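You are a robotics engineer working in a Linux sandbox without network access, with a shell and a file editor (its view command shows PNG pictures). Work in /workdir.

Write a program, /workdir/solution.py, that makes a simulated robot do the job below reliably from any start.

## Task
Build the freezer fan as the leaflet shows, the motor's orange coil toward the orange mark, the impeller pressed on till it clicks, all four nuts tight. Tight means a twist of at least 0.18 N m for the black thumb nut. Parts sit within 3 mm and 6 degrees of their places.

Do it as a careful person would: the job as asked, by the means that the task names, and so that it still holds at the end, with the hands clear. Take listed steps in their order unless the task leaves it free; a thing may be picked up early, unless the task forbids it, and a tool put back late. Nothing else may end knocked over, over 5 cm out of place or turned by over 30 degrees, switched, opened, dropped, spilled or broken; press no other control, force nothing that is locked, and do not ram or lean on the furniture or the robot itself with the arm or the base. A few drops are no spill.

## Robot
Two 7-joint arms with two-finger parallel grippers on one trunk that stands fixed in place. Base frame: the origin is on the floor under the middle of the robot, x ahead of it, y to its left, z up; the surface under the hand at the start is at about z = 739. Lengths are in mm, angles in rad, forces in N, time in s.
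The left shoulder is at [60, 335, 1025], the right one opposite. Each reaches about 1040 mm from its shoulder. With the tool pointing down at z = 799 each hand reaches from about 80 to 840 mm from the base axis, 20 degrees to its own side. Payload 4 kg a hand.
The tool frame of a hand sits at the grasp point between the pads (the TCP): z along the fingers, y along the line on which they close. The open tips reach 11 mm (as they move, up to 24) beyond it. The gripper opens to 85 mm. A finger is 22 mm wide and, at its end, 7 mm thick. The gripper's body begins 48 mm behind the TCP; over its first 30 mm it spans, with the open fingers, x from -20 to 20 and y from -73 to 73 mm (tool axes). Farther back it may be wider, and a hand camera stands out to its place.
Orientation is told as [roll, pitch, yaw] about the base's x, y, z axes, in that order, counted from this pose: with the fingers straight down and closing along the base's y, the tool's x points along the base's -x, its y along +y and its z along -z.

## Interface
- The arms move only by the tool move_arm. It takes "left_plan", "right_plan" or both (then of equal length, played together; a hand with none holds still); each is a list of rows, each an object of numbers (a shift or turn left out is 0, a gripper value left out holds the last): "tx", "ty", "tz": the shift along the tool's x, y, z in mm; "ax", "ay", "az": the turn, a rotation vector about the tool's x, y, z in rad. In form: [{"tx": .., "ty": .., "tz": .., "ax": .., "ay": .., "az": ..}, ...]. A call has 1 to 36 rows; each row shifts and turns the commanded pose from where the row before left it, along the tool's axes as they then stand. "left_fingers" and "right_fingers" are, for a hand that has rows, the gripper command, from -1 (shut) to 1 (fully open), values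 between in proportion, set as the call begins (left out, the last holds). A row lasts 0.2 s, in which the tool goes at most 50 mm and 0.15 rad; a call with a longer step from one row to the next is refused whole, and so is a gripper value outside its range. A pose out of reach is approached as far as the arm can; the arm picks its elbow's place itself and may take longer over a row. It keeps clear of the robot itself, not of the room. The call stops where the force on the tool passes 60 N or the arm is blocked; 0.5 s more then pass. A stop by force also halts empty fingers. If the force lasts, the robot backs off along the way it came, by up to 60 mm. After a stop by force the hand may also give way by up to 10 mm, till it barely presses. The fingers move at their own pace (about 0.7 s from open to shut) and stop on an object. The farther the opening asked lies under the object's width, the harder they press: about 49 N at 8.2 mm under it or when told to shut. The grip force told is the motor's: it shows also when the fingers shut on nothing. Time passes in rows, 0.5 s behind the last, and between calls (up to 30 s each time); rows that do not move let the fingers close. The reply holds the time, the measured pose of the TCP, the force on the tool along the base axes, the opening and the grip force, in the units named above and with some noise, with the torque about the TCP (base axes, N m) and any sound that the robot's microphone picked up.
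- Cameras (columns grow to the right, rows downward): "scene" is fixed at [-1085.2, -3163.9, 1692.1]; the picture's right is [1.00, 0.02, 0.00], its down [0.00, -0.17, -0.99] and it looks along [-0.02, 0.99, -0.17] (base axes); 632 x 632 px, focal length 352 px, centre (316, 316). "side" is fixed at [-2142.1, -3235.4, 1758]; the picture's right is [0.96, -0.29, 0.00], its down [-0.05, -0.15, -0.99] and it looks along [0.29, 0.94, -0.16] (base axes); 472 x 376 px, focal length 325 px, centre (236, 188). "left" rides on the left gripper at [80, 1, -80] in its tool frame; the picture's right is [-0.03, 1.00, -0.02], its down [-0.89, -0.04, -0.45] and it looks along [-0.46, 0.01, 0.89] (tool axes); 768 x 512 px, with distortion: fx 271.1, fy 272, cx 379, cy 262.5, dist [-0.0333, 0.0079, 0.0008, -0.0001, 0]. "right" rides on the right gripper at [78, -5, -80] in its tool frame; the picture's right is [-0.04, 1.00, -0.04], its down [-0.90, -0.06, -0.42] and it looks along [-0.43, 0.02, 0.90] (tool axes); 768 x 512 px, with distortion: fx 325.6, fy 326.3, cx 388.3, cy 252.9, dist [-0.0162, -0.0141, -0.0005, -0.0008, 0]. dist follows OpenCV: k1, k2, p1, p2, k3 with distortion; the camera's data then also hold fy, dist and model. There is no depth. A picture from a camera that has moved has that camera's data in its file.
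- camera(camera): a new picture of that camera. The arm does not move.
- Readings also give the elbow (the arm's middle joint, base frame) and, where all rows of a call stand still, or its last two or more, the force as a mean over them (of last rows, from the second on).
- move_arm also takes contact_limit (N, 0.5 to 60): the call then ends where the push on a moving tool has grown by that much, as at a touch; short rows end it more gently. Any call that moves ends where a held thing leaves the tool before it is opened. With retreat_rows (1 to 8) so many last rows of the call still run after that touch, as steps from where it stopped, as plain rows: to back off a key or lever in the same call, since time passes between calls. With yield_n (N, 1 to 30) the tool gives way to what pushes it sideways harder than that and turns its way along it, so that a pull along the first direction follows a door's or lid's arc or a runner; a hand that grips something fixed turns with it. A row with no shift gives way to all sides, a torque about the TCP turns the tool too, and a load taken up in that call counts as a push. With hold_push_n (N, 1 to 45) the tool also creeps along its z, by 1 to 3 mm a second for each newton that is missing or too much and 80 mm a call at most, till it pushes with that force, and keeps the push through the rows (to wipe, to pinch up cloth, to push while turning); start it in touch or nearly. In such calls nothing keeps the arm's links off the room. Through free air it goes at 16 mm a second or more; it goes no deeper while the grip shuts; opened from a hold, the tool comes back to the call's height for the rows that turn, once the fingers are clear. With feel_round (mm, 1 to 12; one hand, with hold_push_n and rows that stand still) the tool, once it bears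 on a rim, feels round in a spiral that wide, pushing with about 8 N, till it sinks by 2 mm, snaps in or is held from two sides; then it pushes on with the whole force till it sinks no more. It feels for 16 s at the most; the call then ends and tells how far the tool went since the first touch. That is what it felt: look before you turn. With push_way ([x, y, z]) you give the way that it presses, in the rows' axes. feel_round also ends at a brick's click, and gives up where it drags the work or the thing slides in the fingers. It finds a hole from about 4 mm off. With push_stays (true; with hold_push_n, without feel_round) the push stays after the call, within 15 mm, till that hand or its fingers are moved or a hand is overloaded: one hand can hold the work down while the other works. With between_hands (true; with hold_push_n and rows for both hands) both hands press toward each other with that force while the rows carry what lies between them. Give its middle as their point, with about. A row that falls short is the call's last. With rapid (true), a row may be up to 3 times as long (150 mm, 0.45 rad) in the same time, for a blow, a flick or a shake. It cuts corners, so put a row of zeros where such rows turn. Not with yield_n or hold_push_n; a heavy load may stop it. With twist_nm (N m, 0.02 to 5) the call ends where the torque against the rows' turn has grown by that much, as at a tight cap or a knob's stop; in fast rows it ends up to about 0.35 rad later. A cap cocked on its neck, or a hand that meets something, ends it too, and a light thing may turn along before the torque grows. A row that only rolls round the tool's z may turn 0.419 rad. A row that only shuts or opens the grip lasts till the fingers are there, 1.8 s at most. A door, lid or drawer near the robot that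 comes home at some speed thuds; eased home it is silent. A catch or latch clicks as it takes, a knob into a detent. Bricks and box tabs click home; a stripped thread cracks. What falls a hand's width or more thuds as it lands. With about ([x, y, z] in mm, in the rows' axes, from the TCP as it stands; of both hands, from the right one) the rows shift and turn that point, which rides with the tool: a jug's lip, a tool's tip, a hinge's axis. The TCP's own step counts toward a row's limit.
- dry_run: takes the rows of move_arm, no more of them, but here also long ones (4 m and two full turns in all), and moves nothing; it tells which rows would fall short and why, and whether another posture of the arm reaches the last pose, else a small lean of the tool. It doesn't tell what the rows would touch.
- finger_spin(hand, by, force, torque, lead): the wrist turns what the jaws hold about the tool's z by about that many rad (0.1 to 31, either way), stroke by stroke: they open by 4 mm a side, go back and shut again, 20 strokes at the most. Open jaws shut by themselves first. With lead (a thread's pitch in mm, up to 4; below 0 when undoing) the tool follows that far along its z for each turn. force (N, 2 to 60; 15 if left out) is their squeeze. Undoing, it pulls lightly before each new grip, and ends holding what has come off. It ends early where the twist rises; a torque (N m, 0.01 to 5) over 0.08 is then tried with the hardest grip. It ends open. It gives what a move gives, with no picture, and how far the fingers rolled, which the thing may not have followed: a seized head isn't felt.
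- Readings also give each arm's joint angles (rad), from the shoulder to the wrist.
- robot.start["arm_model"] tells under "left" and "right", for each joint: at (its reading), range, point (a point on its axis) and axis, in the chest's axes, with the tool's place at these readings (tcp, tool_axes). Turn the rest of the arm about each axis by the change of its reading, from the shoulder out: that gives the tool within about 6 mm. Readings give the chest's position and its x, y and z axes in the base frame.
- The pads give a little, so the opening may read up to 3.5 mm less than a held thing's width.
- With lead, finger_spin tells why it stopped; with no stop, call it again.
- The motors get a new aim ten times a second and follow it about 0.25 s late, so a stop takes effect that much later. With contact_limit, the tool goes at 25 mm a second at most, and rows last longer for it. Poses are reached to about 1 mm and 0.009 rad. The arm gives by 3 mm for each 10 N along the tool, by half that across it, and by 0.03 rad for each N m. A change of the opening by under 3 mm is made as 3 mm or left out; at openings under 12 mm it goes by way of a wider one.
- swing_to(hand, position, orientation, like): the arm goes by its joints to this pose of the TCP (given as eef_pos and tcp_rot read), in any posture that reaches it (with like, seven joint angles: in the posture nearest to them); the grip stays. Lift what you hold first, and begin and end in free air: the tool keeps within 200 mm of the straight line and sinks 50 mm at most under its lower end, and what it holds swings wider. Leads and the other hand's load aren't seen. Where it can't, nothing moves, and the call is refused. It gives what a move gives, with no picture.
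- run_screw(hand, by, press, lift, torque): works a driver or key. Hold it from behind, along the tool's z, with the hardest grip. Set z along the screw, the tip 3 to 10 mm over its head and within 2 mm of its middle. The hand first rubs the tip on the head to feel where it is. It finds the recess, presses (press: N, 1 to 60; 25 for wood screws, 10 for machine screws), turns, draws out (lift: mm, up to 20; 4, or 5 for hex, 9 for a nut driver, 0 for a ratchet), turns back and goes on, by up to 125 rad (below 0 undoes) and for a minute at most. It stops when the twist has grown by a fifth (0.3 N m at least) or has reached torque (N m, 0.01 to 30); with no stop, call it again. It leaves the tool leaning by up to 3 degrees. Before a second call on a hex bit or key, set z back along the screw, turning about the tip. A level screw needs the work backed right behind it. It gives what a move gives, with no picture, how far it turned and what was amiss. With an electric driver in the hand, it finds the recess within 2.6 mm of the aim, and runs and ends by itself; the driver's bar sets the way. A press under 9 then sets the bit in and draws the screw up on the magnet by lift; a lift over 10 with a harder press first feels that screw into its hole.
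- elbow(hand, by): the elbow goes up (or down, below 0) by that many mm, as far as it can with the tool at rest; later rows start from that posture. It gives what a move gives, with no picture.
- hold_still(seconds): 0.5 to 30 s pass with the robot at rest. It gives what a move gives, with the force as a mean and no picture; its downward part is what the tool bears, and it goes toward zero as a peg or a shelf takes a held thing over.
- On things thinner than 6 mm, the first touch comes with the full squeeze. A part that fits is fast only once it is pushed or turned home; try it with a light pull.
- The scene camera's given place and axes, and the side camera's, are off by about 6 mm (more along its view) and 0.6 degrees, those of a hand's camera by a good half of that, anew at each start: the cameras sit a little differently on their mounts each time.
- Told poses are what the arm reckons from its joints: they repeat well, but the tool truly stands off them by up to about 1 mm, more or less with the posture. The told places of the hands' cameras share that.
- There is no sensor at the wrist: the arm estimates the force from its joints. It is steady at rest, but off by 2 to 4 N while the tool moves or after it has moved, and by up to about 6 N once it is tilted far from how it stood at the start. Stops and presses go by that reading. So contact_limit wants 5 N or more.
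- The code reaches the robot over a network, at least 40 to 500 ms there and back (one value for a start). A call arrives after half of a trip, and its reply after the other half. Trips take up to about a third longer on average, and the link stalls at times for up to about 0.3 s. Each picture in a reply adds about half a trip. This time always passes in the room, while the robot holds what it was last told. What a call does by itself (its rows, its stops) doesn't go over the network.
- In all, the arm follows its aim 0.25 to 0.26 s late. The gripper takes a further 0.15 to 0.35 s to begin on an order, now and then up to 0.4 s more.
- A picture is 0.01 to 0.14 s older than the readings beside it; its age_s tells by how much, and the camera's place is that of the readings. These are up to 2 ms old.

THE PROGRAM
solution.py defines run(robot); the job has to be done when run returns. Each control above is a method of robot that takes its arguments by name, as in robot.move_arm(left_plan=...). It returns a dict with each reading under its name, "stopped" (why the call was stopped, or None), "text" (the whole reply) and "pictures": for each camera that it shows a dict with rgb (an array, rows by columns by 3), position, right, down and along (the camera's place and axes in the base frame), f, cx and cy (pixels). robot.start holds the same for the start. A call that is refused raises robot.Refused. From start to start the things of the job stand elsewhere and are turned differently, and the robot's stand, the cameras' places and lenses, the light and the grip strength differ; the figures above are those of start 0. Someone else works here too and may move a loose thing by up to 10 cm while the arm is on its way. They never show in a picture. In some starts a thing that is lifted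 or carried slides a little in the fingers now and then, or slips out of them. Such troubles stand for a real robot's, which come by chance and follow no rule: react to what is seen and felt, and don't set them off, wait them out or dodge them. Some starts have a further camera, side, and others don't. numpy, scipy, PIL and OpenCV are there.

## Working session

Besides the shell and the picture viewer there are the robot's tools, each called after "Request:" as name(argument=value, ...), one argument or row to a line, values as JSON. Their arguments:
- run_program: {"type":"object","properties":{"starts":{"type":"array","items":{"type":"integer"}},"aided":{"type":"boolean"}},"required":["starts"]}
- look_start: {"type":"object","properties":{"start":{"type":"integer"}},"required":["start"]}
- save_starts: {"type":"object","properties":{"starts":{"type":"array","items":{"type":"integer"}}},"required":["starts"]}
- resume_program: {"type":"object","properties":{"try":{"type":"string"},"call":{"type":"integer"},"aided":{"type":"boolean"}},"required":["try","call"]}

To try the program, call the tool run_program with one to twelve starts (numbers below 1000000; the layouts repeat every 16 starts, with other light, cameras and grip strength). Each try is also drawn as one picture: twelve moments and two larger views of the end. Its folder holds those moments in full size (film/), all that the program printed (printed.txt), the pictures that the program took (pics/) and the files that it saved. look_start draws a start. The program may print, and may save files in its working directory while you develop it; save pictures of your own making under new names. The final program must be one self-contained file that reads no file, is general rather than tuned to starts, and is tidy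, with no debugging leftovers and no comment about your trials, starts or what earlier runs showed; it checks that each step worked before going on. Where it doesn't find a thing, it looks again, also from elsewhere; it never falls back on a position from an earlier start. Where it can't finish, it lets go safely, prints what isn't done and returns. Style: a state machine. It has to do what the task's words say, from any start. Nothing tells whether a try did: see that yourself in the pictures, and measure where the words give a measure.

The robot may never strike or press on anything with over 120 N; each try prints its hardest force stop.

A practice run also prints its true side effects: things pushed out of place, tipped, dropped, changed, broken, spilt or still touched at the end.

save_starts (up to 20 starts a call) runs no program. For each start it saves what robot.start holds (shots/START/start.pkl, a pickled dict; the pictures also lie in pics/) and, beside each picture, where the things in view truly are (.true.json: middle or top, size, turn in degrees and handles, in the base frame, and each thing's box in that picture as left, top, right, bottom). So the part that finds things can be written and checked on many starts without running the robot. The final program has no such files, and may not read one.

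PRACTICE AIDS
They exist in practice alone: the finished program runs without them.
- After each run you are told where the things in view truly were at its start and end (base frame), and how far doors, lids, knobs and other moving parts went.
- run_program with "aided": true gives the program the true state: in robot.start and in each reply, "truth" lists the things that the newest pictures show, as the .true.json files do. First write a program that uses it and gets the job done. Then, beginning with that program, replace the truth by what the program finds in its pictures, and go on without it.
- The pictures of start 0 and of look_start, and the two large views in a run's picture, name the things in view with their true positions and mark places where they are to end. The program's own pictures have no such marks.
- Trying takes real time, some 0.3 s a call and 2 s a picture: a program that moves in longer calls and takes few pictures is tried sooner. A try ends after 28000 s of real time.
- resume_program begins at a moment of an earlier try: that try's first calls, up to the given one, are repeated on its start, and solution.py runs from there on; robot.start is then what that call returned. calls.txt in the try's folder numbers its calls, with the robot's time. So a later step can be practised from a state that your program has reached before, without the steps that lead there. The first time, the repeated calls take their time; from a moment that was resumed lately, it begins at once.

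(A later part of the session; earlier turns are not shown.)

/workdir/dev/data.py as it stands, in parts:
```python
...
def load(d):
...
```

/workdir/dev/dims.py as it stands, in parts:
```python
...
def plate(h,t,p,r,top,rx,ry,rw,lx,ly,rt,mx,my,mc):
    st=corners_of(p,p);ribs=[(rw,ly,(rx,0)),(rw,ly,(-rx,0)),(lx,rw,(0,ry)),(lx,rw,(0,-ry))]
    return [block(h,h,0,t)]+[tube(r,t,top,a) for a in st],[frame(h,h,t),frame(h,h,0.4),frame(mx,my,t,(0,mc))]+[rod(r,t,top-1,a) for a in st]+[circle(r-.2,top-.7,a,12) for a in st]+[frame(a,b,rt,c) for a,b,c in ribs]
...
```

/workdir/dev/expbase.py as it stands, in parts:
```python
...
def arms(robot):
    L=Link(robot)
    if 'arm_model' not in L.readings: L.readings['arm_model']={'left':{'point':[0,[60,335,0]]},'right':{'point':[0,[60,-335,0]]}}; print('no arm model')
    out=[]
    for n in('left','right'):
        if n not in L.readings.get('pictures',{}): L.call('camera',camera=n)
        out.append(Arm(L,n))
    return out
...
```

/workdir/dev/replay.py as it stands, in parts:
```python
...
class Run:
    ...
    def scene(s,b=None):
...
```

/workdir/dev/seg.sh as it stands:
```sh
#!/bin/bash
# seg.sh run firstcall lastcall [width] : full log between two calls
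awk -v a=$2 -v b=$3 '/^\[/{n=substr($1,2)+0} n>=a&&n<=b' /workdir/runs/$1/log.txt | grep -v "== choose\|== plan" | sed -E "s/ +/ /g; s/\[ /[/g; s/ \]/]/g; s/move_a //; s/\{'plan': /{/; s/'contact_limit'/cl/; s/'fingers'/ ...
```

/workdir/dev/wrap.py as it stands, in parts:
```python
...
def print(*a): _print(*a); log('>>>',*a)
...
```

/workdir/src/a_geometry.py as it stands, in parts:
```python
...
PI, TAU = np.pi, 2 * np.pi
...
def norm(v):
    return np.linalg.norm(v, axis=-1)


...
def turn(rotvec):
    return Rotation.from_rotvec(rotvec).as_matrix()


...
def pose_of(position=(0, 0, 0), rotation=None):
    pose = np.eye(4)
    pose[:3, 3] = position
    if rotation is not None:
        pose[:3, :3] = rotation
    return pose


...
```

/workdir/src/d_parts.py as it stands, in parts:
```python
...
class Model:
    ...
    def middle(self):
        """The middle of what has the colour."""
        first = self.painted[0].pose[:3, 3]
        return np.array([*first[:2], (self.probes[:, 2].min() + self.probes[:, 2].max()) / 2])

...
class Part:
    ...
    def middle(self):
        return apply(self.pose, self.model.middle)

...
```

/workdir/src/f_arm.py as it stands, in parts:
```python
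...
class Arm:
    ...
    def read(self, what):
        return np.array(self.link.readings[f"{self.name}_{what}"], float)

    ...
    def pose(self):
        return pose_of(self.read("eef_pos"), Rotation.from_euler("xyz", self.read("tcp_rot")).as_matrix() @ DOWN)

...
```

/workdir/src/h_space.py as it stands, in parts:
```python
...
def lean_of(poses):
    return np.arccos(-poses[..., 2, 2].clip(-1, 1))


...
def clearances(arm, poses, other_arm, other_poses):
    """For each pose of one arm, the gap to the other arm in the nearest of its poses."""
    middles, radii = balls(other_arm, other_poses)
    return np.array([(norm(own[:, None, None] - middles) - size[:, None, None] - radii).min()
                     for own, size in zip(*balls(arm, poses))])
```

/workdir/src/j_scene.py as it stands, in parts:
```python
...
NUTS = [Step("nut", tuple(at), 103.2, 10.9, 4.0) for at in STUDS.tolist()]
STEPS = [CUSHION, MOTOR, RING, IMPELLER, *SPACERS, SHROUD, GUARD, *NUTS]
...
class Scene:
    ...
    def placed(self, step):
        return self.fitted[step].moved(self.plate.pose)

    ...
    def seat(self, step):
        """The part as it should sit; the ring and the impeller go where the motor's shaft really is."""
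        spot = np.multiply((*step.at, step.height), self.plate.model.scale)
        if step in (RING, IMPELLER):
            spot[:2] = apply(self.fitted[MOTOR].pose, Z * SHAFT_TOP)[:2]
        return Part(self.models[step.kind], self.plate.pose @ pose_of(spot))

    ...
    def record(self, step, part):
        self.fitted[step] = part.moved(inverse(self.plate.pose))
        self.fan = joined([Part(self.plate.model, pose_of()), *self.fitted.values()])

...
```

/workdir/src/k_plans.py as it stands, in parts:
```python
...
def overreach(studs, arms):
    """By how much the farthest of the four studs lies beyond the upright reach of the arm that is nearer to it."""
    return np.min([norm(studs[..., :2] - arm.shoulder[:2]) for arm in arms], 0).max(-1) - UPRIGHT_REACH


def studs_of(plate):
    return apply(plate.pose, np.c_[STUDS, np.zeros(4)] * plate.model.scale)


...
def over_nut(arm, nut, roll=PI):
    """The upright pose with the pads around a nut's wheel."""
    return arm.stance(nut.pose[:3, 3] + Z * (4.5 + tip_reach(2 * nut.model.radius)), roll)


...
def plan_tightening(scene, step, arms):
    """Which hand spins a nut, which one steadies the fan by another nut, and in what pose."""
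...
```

```bash
cd /workdir && dev/seg.sh 016_start163 470 560 250
```

```text
[470 p0] == tighten
[470 p0] plan_tightening: spinner right hold [663.04 62.68 849.96] lean 46
[471 p0] 1114.5 r {17} [289.7 -315.4 1058.7] [-0.005 0.003 -3.056] F [0.5 -1.5 -0.1] Mz -0.07 w 85.0 0.1
[472 p0] 1118.9 l {18 f: -0.18} [663.0 64.1 875.6] [0.003 -0.799 -1.533] F [-0.3 -2.0 -1.7] Mz 0.09 w 34.6 0.1
[473 p1] track: True [619.8 -20.8 731.4] y-167.5 t0.1 s=0.52 TRUTH d=[-0.2 0. 1.4] y-167.0 t0
[474 p1] 1120.9 l {2} [663.1 63.0 875.8] [0.003 -0.799 -1.533] F [-0.2 -1.2 -1.6] Mz 0.07 w 34.6 0.1
[475 p1] 1123.7 l {10 cl: 7.0} [663.2 63.0 850.1] [0.016 -0.799 -1.532] F [-1.4 -2.1 -2.9] Mz 0.37 w 34.6 0.0
[476 p1] 1126.0 l {5 f: -0.63} [663.1 63.0 850.2] [0.017 -0.797 -1.534] F [-1.3 -2.4 -2.4] Mz 0.34 w 24.5 77.4
[477 p1] 1129.5 r {13 f: -0.18} [575.6 -90.3 881.0] [0.002 0.001 -2.7] F [-0.4 -2.4 1.0] Mz 0.05 w 34.6 0.1
[478 p2] track: True [620. -21.3 730.9] y-167.4 t0.1 s=0.58 TRUTH d=[0.1 -0.2 0.8] y-167.0 t0
[479 p2] 1131.3 r {2} [575.3 -90.4 881.1] [0.002 0.001 -2.7] F [-0.3 -2.3 1.0] Mz 0.06 w 34.6 0.2
[480 p2] 1133.9 r {9 cl: 7.0} [575.1 -91.0 856.1] [0.002 0.001 -2.7] F [0.3 0.4 1.2] Mz 0.14 w 34.6 0.0
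[481 p2] 1136.1 r {5 f: -0.63} [575.4 -91.1 856.5] [0.003 -0.002 -2.7] F [0.2 1.7 0.8] Mz 0.18 w 24.1 77.8
[482 p2] 1199.1 r finger {'by': 31.0 'lead': 1.0 'torque': 0.3} [574.7 -90.3 854.6] [-0.009 -0.009 0.265] F [1.3 -0.3 0.0] Mz 0.01 w 35.7 0.1 fingers rolled: 15.882 | strokes: 6
[483 p2] 1260.0 r finger {'by': 31.0 'lead': 1.0 'torque': 0.3} [575.8 -91.2 854.1] [-0.014 -0.005 0.26] F [0.7 -2.2 -0.5] Mz 0.07 w 35.7 0.1 fingers rolled: 12.566 | strokes: 5
[484 p2] 1301.1 r finger {'by': 31.0 'lead': 1.0 'torque': 0.3} [575.2 -91.3 854.0] [-0.007 0.01 1.533] F [-0.2 -1.4 0.8] Mz 0.16 w 35.7 0.1 fingers rolled: 5.62 | strokes: 4 | stopped: the twist at the wrist rose to the torque asked for
[485 p2] 1305.9 r {20} [575.0 -91.1 853.5] [-0.002 -0.002 -2.201] F [0.0 -1.6 -0.3] Mz -0.11 w 35.7 0.0
[485 p2] twist_about: 0.241 F[-2.3 -2.2 -2.6] M[-0.18 -0.05 0.08]
[486 p2] 1308.4 r {5 f: -1.0} [575.4 -90.9 854.0] [0.0 -0.002 -2.199] F [0.9 -1.6 -0.4] Mz -0.37 w 24.5 79.4
[487 p2] 1310.0 r {4} [575.0 -91.4 854.0] [0.0 0.0 -2.316] F [-1.5 1.4 -0.1] Mz 0.42 w 24.5 80.0
[487 p2] twist_about: 0.029 F[-2.1 -2.9 -2.4] M[-0.11 -0.12 -0.04]
[488 p2] 1311.6 r {4} [575.5 -91.2 853.9] [0.0 -0.002 -2.438] F [-0.8 0.9 0.2] Mz 0.34 w 24.5 79.5
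[488 p2] twist_about: 0.051 F[-2. -0.2 -1.] M[-0.37 -0.14 -0.24]
[489 p2] 1313.2 r {4} [574.9 -91.1 853.9] [0.002 -0.002 -2.558] F [-1.0 2.9 0.6] Mz 0.45 w 24.5 79.6
[489 p2] twist_about: -0.243 F[-1.2 -2.6 -2.6] M[0.03 -0.06 -0.2]
[490 p2] 1315.3 r {5 f: -0.18} [574.9 -91.3 853.9] [0.002 -0.002 -2.558] F [-0.2 0.2 0.7] Mz -0.09 w 34.6 0.1
[491 p2] 1319.2 r {15} [289.3 -314.6 1059.9] [-0.004 -0.002 -3.058] F [0.3 1.0 -1.0] Mz -0.04 w 34.6 0.1
[492 p2] 1321.5 l {5 f: -0.18} [663.7 62.6 850.1] [0.014 -0.798 -1.534] F [-1.5 -2.4 -3.2] Mz 0.18 w 34.6 0.1
[493 p2] 1322.8 l {2} [663.3 62.5 879.9] [0.014 -0.798 -1.534] F [-0.1 -1.9 -3.2] Mz 0.02 w 34.6 0.0
[494 p2] 1325.7 l {10 f: 1.0} [575.6 -102.2 939.5] [0.002 0.002 -1.493] F [0.2 -1.2 0.0] Mz -0.07 w 85.0 0.1
[496 p3] 1330.5 l {18 f: 1.0} [553.2 -103.7 937.4] [-0.213 0.051 2.735] F [1.1 -2.2 0.3] Mz -0.04 w 85.0 0.0
[497 p4] track: True [619.3 -21.3 730.8] y-167.5 t0.1 s=0.56 TRUTH d=[0.3 -0.3 0.8] y-167.0 t0
[497 p4] measure_nut: gap 1.35 s=0.52 TRUTH d=[-0.3 -0.5 0.3] y-158.0 t0
[497 p4] >>> nut tightened with 0.48 N m or more
[497 p4] == tighten
[497 p4] plan_tightening: spinner right hold [533.73 16.38 845.95] lean 60
[498 p4] 1335.7 l {13 f: -0.18} [532.8 16.5 874.3] [0.003 1.054 -2.721] F [1.4 -4.2 3.8] Mz 0.49 w 35.3 0.0
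[499 p5] track: True [619.8 -21.1 730.8] y-167.4 t0.1 s=0.56 TRUTH d=[0.8 -0.1 0.7] y-167.0 t0
[500 p5] 1337.6 l {2} [533.9 16.5 874.4] [0.003 1.054 -2.721] F [1.6 -3.8 4.0] Mz 0.43 w 35.3 0.0
[501 p5] 1340.6 l {11 cl: 7.0} [534.3 16.1 845.0] [0.003 1.054 -2.721] F [1.9 -3.4 3.7] Mz 0.56 w 35.3 0.1
[502 p5] 1343.0 l {5 f: -0.63} [534.3 16.2 845.1] [0.0 1.052 -2.726] F [1.9 -3.6 3.9] Mz 0.53 w 24.5 77.9
[503 p5] 1347.0 r {16 f: -0.18} [690.3 -65.8 882.1] [0.0 0.0 -2.74] F [-0.2 -0.6 0.3] Mz 0.09 w 34.6 0.1
[504 p6] track: True [618.7 -21.4 730.9] y-167.6 t0.1 s=0.60 TRUTH d=[-0.2 -0.4 0.8] y-167.0 t0
[505 p6] 1348.9 r {2} [688.3 -66.0 882.3] [0.0 0.0 -2.74] F [0.3 -0.2 0.5] Mz 0.08 w 34.6 0.0
[506 p6] 1351.5 r {9 cl: 7.0} [688.2 -65.6 856.0] [0.0 0.0 -2.74] F [0.8 0.4 -0.3] Mz 0.09 w 34.6 0.0
[507 p6] 1353.8 r {5 f: -0.63} [688.2 -65.9 856.6] [0.0 0.0 -2.731] F [0.5 -0.4 -0.1] Mz 0.05 w 24.5 77.4
[508 p6] 1417.8 r finger {'by': 31.0 'lead': 1.0 'torque': 0.3} [689.4 -65.3 854.7] [0.011 0.011 0.581] F [-0.6 -1.0 0.6] Mz 0.05 w 36.0 0.1 fingers rolled: 15.533 | strokes: 6
[509 p6] 1479.6 r finger {'by': 31.0 'lead': 1.0 'torque': 0.3} [689.4 -62.8 853.4] [-0.01 0.002 0.585] F [0.1 -1.1 -0.8] Mz -0.3 w 37.1 0.0 fingers rolled: 12.566 | strokes: 5
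[510 p6] 1531.5 r finger {'by': 31.0 'lead': 1.0 'torque': 0.3} [690.1 -63.4 853.3] [0.002 -0.002 -2.812] F [0.4 0.1 -0.7] Mz -0.05 w 36.0 0.1 fingers rolled: 6.493 | strokes: 5 | stopped: the twist at the wrist rose to the torque asked for
[511 p6] 1533.5 r {6} [689.8 -63.8 852.8] [0.002 -0.003 -2.237] F [0.6 -0.8 0.1] Mz 0.18 w 36.0 0.0
[511 p6] twist_about: 1.220 F[1.4 -5.2 3.1] M[0.08 -0.17 0.52]
[512 p6] 1535.9 r {5 f: -1.0} [689.7 -63.6 853.0] [0.002 -0.002 -2.23] F [-0.3 -1.8 0.3] Mz -0.13 w 24.5 79.8
[513 p6] 1537.5 r {4} [689.9 -64.2 852.9] [0.002 -0.002 -2.344] F [-4.4 -1.0 1.5] Mz 0.58 w 24.5 79.4
[513 p6] twist_about: 0.637 F[2.5 -2.3 3.4] M[0.09 -0.18 0.48]
[514 p6] 1539.6 r {5 f: -0.18} [690.0 -63.7 852.7] [0.0 -0.002 -2.353] F [-0.8 -0.5 -0.3] Mz 0.16 w 35.3 0.1
[515 p6] 1544.1 r {18} [290.5 -316.8 1060.0] [-0.004 -0.002 -3.049] F [0.1 0.2 -0.4] Mz -0.03 w 35.3 0.1
[516 p6] 1546.3 l {5 f: -0.18} [534.6 16.4 845.3] [0.0 1.053 -2.728] F [1.4 -4.3 2.6] Mz 0.6 w 34.6 0.2
[517 p6] 1547.5 l {2} [534.2 16.5 880.1] [0.0 1.051 -2.728] F [1.4 -3.2 3.3] Mz 0.51 w 34.6 0.0
[518 p6] 1550.7 l {11 f: 1.0} [656.4 -73.0 934.7] [-0.039 0.218 -3.003] F [0.4 -2.1 -0.2] Mz 0.13 w 84.7 0.2
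[520 p7] 1554.7 l {14 f: 1.0} [645.7 -89.9 927.0] [0.435 0.115 -1.499] F [0.2 -2.1 1.5] Mz 0.06 w 84.7 0.0
[521 p8] track: True [619.7 -20.1 730.8] y-166.7 t0.1 s=0.54 TRUTH d=[-0.2 -0.1 0.7] y-167.0 t0
[521 p8] measure_nut: gap 0.31 s=0.56 TRUTH d=[0.2 0.2 -1.] y173.0 t0
[521 p8] >>> nut tightened with 0.58 N m or more
[521 p8] == tighten
[521 p8] plan_tightening: spinner left hold [575.99 -102.56 843.4] lean 45
[522 p8] 1561.2 l {19} [290.1 314.9 1060.5] [0.002 -0.002 3.049] F [0.3 -1.5 0.5] Mz 0.04 w 84.7 0.1
[523 p8] 1564.6 l swing_ {'position': [290.0 315.0 1060.0] 'orientation': [0.0 0.0 3.05] 'like': [-0.18 -0.18 -0.2 1.96 -0.03 1.35 0.09]} [289.7 314.9 1060.0] [-0.001 0.003 3.049] F [0.1 -1.7 -1.1] Mz 0.0 w 84.7 0.0
[524 p8] 1569.0 r {18 f: -0.18} [577.7 -103.5 874.4] [0.005 -0.782 1.545] F [-2.9 -1.8 -1.6] Mz -0.39 w 35.3 0.2
[525 p9] track: True [619.6 -19.9 731.2] y-166.6 t0.2 s=0.45 TRUTH d=[-0.2 0.1 1.2] y-167.0 t0
[526 p9] 1573.7 r {2} [576.6 -103.7 873.5] [0.005 -0.791 1.544] F [-2.3 -1.5 -0.7] Mz -0.27 w 35.3 0.0
[527 p9] 1576.7 r {11 cl: 7.0} [576.3 -102.0 843.6] [0.007 -0.792 1.545] F [-4.4 -0.7 -1.4] Mz -0.31 w 35.3 0.2
[528 p9] 1579.0 r {5 f: -0.63} [576.6 -103.2 843.8] [0.011 -0.791 1.543] F [-4.3 -1.7 -1.2] Mz -0.61 w 24.8 78.1
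[529 p9] 1582.9 l {15 f: -0.18} [664.0 51.9 880.7] [0.001 -0.002 2.702] F [-0.3 -2.1 -0.8] Mz -0.08 w 35.3 0.1
[530 p10] track: True [619.9 -20.2 730.8] y-167.1 t0.1 s=0.54 TRUTH d=[-0.1 -0.3 0.8] y-167.0 t0
[531 p10] 1584.7 l {2} [664.2 50.3 881.3] [0.001 0.0 2.702] F [-0.3 -1.2 -1.0] Mz -0.14 w 35.3 0.1
[532 p10] 1587.3 l {9 cl: 7.0} [663.8 50.0 856.3] [0.001 -0.002 2.702] F [0.5 -1.6 -0.1] Mz -0.12 w 34.6 0.1
[533 p10] 1589.7 l {5 f: -0.63} [664.0 49.9 856.8] [0.001 0.0 2.702] F [0.6 -1.5 0.4] Mz -0.12 w 24.5 78.3
[534 p10] 1653.4 l finger {'by': 31.0 'lead': 1.0 'torque': 0.3} [668.7 47.2 854.3] [0.016 -0.003 -0.276] F [-0.3 -1.1 -0.5] Mz -0.21 w 36.0 0.1 fingers rolled: 15.533 | strokes: 6
[535 p10] 1714.9 l finger {'by': 31.0 'lead': 1.0 'torque': 0.3} [673.9 44.2 853.7] [0.004 -0.007 -0.283] F [-0.2 -1.1 0.1] Mz -0.18 w 36.0 0.0 fingers rolled: 12.566 | strokes: 5
[536 p10] 1758.0 l finger {'by': 31.0 'lead': 1.0 'torque': 0.3} [675.0 43.6 853.4] [-0.004 -0.002 0.235] F [0.1 -0.9 0.8] Mz -0.03 w 36.4 0.1 fingers rolled: 5.585 | strokes: 4 | stopped: the twist at the wrist rose to the torque asked for
[537 p10] 1763.3 l {23} [675.3 43.3 853.1] [0.004 0.0 -3.084] F [0.3 -1.1 0.2] Mz -0.08 w 36.4 0.1
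[537 p10] twist_about: -0.398 F[-2.7 -2.6 -3.2] M[0.33 -0.02 -0.26]
[538 p10] 1765.7 l {5 f: -1.0} [675.3 43.2 853.1] [0.005 0.0 -3.086] F [-1.2 -1.9 0.4] Mz -0.22 w 24.5 79.6
[539 p10] 1767.3 l {4} [675.2 43.4 853.1] [0.004 0.002 3.089] F [1.9 -3.0 0.7] Mz 0.16 w 24.5 79.8
[539 p10] twist_about: -0.443 F[-3.6 -0.6 -3.1] M[0.4 0.19 0.02]
[540 p10] 1768.9 l {4} [675.2 43.3 853.1] [0.003 0.003 2.972] F [1.8 -2.5 -0.1] Mz 0.12 w 24.1 79.4
[540 p10] twist_about: -0.486 F[-3.2 -1.1 -3.8] M[0.79 0.56 -0.13]
[541 p10] 1770.4 l {4} [675.3 43.1 853.1] [0.003 0.005 2.85] F [1.8 -4.1 -0.7] Mz 0.16 w 24.1 80.0
[541 p10] twist_about: -0.813 F[-4.7 0.2 -3.7] M[0.56 0.06 -0.11]
[542 p10] 1772.6 l {5 f: -0.18} [675.2 43.1 853.0] [-0.006 0.002 2.841] F [0.3 -2.2 -0.4] Mz -0.01 w 34.6 0.0
[543 p10] 1777.1 l {18} [289.7 314.5 1060.6] [-0.002 0.005 3.052] F [0.7 -1.4 -0.8] Mz -0.04 w 34.6 0.2
[544 p10] 1779.2 r {5 f: -0.18} [576.9 -102.5 844.5] [0.01 -0.791 1.543] F [-2.8 -1.3 -2.5] Mz -0.45 w 34.6 0.1
[545 p10] 1780.5 r {2} [576.3 -102.6 882.4] [0.005 -0.789 1.546] F [-2.6 -2.0 -3.2] Mz -0.38 w 34.6 0.0
[546 p10] 1783.3 r {10 f: 1.0} [647.8 46.2 940.6] [-0.218 -0.021 1.784] F [-0.7 0.2 -0.3] Mz 0.1 w 85.0 0.0
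[548 p11] 1788.1 r {18 f: 1.0} [636.8 60.2 937.0] [0.178 0.124 -2.486] F [0.2 -1.5 1.4] Mz 0.04 w 85.0 0.0
[549 p12] track: True [626. -24.5 731.3] y-172.1 t0.1 s=0.54 TRUTH d=[0. -0.5 1.3] y-172.0 t0
[549 p12] measure_nut: gap 0.48 s=0.50 TRUTH d=[-0.3 -1. -0.2] y176.0 t0
[549 p12] >>> nut tightened with 0.42 N m or more
[549 p12] == retire
[550 p12] 1798.7 r {16} [290.2 -315.2 1059.6] [-0.002 0.002 -3.056] F [0.0 0.2 -0.2] Mz -0.03 w 85.0 0.1
[550 p12] == report
[550 p12] >>> Not done: 1 x nut not tight
```

View /workdir/runs/016_start163/film.png

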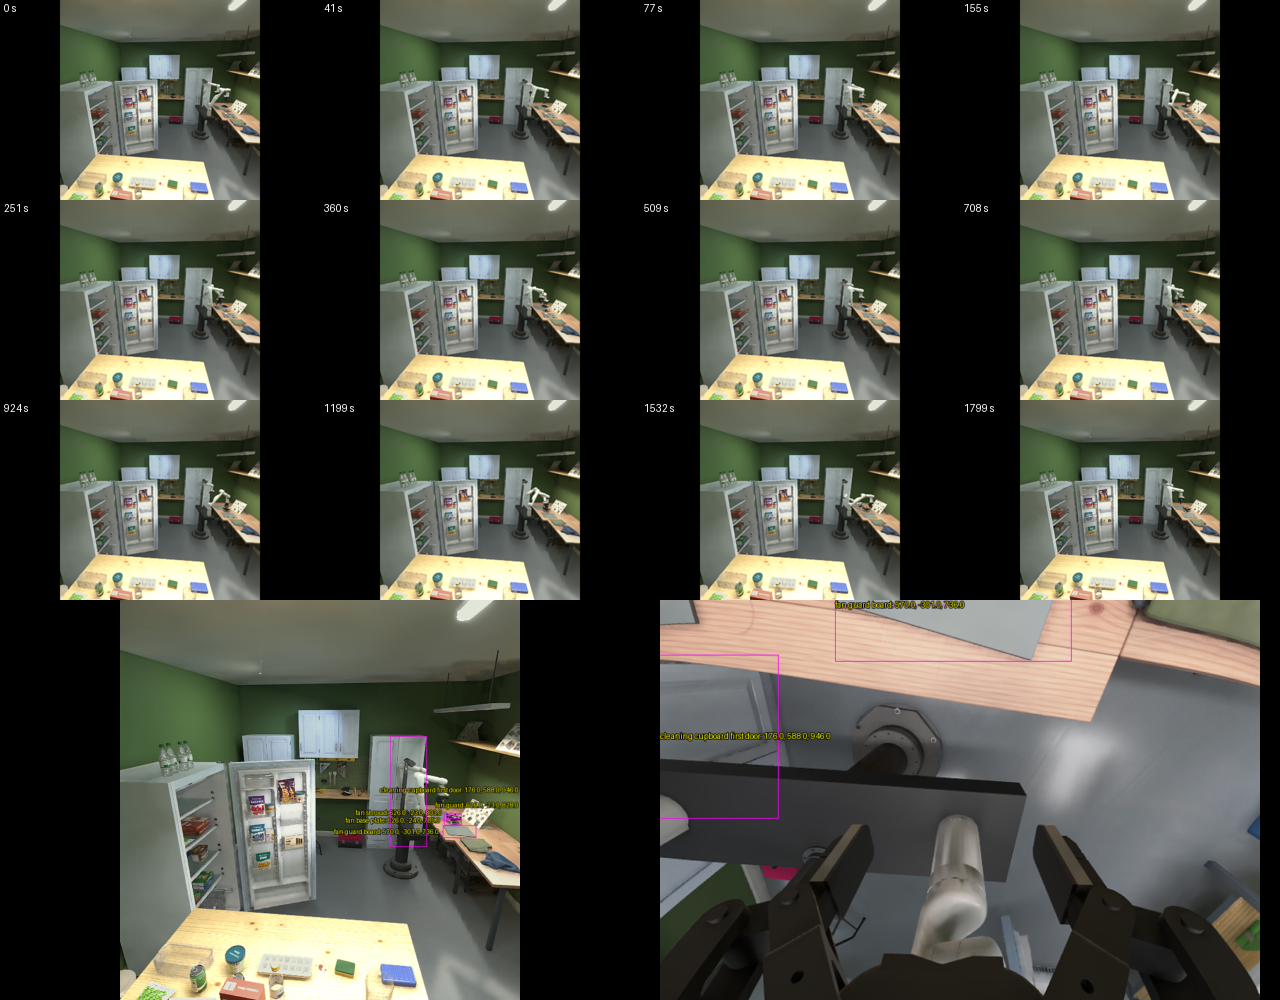

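```bash
cd /workdir && grep -E "move_a|finger" runs/016_start163/log.txt | sed -E 's/^\[([0-9]+) p[0-9]+\] +([0-9.]+) (.) ([a-z_]+).*\(([0-9.]+)s\)$/\1:\2:\5/' | head -30 | tr '\n' ' '; echo; grep -rh -i "mean" runs/00*/printed.txt runs/01[0-3]*/printed.txt | cut -c1-300 | head; grep -rn "mean\b" dev/exp*.py | cut -c1-200 | head; cat dev/exp4.py | cut -c1-250
```

```text
471:1114.5:3.5 472:1118.9:2.8 474:1120.9:1.1 475:1123.7:1.7 476:1126.0:7.5 477:1129.5:14.0 479:1131.3:6.1 480:1133.9:8.8 481:1136.1:10.0 482:1199.1:258.4 483:1260.0:271.2 484:1301.1:186.5 485:1305.9:15.5 486:1308.4:12.0 487:1310.0:9.0 488:1311.6:8.9 489:1313.2:8.7 490:1315.3:8.3 491:1319.2:13.5 492:1321.5:4.3 493:1322.8:0.7 494:1325.7:1.6 496:1330.5:2.7 498:1335.7:2.5 500:1337.6:0.9 501:1340.6:1.7 502:1343.0:6.6 503:1347.0:15.8 505:1348.9:6.3 506:1351.5:10.6 
left_mean force: [-1.4, 0.19, -0.06]
right_mean force: [0.95, -0.17, -0.67]
dev/exp4.py:10:        roll(r,.1); print('   ',r.read('moment'),r.read('mean force'),l.read('ft_force'))
def roll(a,by,n=2,post=3,**k):
    p=a.aim; return a.play([p@spun(by*min(1,(i+1)/n)) for i in range(n+post)],**k)
def st(a):
    a.look(); print('    ',[(t['name'][-5:],t['centre'],t.get('yaw')) for t in a.link.readings['truth'] if t['name'].endswith(('plate','nut')) and t['centre'][2]>780])
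def run(robot):
    l,r=arms(robot)
    p=TP(446.7,-37.7,862,-90); go(l,raised(p,30),opening=20); l.move(p,step=8); l.fingers(0)
    r.fingers(10)
    for i in range(12):
        roll(r,.1); print('   ',r.read('moment'),r.read('mean force'),l.read('ft_force'))
        if i%2: st(r)
    r.fingers(36); st(r)
```

```bash
cd /workdir && cat > dev/t_tight.py <<'E'
exec(open('/workdir/dev/replay.py').read())
R=Run('015_start164'); S=R.scene(); S.loose=[]; arms=R.arms
for st in STEPS: S.record(st,S.seat(st))
print(S.bench.leaflet.pose[:3,3],arms[0].room)
for x,y in eval(sys.argv[1]):
  for yaw in (0,15,30,45,60,75):
    S.plate=Part(S.plate.model,pose_of((x,y,S.bench.level),turn(Z*np.radians(yaw)))); out=[]
    for st in NUTS:
        try:
            sp,h,tool=plan_tightening(S,st,arms); g=clearances(h,tool[None],sp,np.array([over_nut(sp,S.placed(st),r) for r in np.arange(16)*TAU/16]))[0]
            out.append(f'{sp.name[0]} {np.degrees(lean_of(tool)):.0f} d{norm((tool[:3,3]+20*tool[:3,2]-S.seat(st).middle)[:2]):.0f} g{g:.0f}')
        except Setback as e: out.append(f'NONE{S.seat(st).middle[:2].round()}')
    print(x,y,yaw,'over %.0f'%overreach(studs_of(S.plate),arms),' | '.join(out))
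E
python dev/t_tight.py "[(603,-89),(610,0)]" & python dev/t_tight.py "[(530,0),(600,80)]" > /tmp/o2; wait; cat /tmp/o2; python - <<'E'
import json,glob
for s in range(16):
    f=glob.glob(f'/workdir/shots/{s}/pics/*scene.true.json')
    if f:
        T=json.load(open(f[0])); T=T if isinstance(T,list) else T.get('things',T)
        print(s,[(t.get('centre') or t.get('middle'),t.get('yaw')) for t in T if 'plate' in t['name']],end='; ')
E
```

```text
[ 949.27 -104.72  886.98] (np.float64(464.0), np.float64(440.0))
603 -89 0 over -21 NONE[661. -31.] | l 60 d162 g48 | r 60 d162 g49 | r 60 d162 g39
603 -89 15 over -30 l 45 d162 g39 | l 60 d162 g48 | r 60 d162 g50 | r 60 d162 g37
603 -89 30 over -33 l 45 d161 g42 | l 60 d162 g39 | r 45 d161 g43 | r 60 d164 g27
603 -89 45 over -23 l 45 d161 g43 | r 60 d164 g26 | r 45 d161 g44 | r 60 d161 g62
603 -89 60 over -17 l 45 d161 g42 | r 60 d162 g38 | r 45 d161 g43 | r 60 d116 g10
603 -89 75 over -16 l 60 d162 g49 | r 60 d162 g48 | r 45 d161 g44 | r 60 d116 g15
610 0 0 over -26 l 60 d162 g49 | l 60 d162 g39 | r 45 d162 g38 | r 60 d162 g37
610 0 15 over -7 l 45 d161 g42 | l 60 d162 g50 | r 45 d161 g43 | r 60 d162 g41
610 0 30 over 9 l 45 d161 g44 | l 60 d162 g37 | r 45 d161 g44 | NONE[689. -21.]
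610 0 45 over 21 l 45 d161 g42 | r 60 d164 g27 | r 45 d161 g43 | NONE[692.   0.]
610 0 60 over 9 l 45 d162 g40 | r 60 d162 g37 | r 45 d161 g43 | NONE[689.  21.]
610 0 75 over -7 l 60 d162 g48 | r 60 d162 g50 | r 45 d161 g44 | l 60 d162 g41
[ 949.27 -104.72  886.98] (np.float64(464.0), np.float64(440.0))
530 0 0 over -98 l 60 d162 g48 | l 60 d162 g48 | r 45 d161 g43 | r 60 d164 g24
530 0 15 over -78 l 60 d162 g50 | l 60 d162 g39 | r 45 d161 g44 | r 60 d162 g38
530 0 30 over -62 l 45 d161 g43 | l 60 d162 g50 | r 45 d161 g42 | r 45 d164 g40
530 0 45 over -49 l 45 d161 g44 | r 60 d162 g37 | r 45 d162 g39 | r 45 d161 g22
530 0 60 over -62 l 45 d161 g42 | r 60 d162 g50 | r 60 d162 g38 | l 45 d164 g40
530 0 75 over -79 l 45 d161 g44 | r 60 d161 g56 | r 45 d163 g23 | l 60 d162 g39
600 80 0 over -19 l 60 d162 g50 | l 60 d162 g49 | r 45 d161 g44 | r 30 d162 g24
600 80 15 over -15 l 45 d161 g43 | l 60 d162 g48 | r 45 d161 g44 | l 60 d116 g10
600 80 30 over -16 l 45 d161 g43 | l 60 d162 g38 | r 30 d162 g23 | l 60 d164 g51
600 80 45 over -22 l 45 d161 g43 | l 60 d164 g26 | r 30 d162 g24 | l 60 d161 g60
600 80 60 over -32 l 45 d161 g43 | r 45 d163 g23 | r 30 d162 g24 | l 60 d164 g27
600 80 75 over -28 l 60 d162 g49 | r 45 d162 g31 | r 30 d162 g22 | l 60 d162 g37
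0 [([625.0, -153.0, 795.0], -139.0)]; 1 [([643.0, -44.0, 786.0], -117.0)]; 2 [([687.0, 88.0, 788.0], 8.0)]; 3 [([655.0, -25.0, 785.0], -172.0)]; 4 [([676.0, -96.0, 802.0], -100.0)]; 5 [([577.0, 32.0, 784.0], 81.0)]; 6 [([736.0, 11.0, 799.0], 61.0)]; 7 [([620.0, 31.0, 796.0], -92.0)]; 8 [([722.0, -82.0, 785.0], -53.0)]; 9 [([689.0, -88.0, 785.0], 86.0)]; 10 [([685.0, 69.0, 788.0], -164.0)]; 11 [([729.0, 92.0, 790.0], -1.0)]; 12 [([564.0, -30.0, 787.0], -107.0)]; 13 [([528.0, 39.0, 800.0], 0.0)]; 14 [([707.0, -83.0, 795.0], -130.0)]; 15 [([584.0, 9.0, 797.0], 134.0)]; 
```

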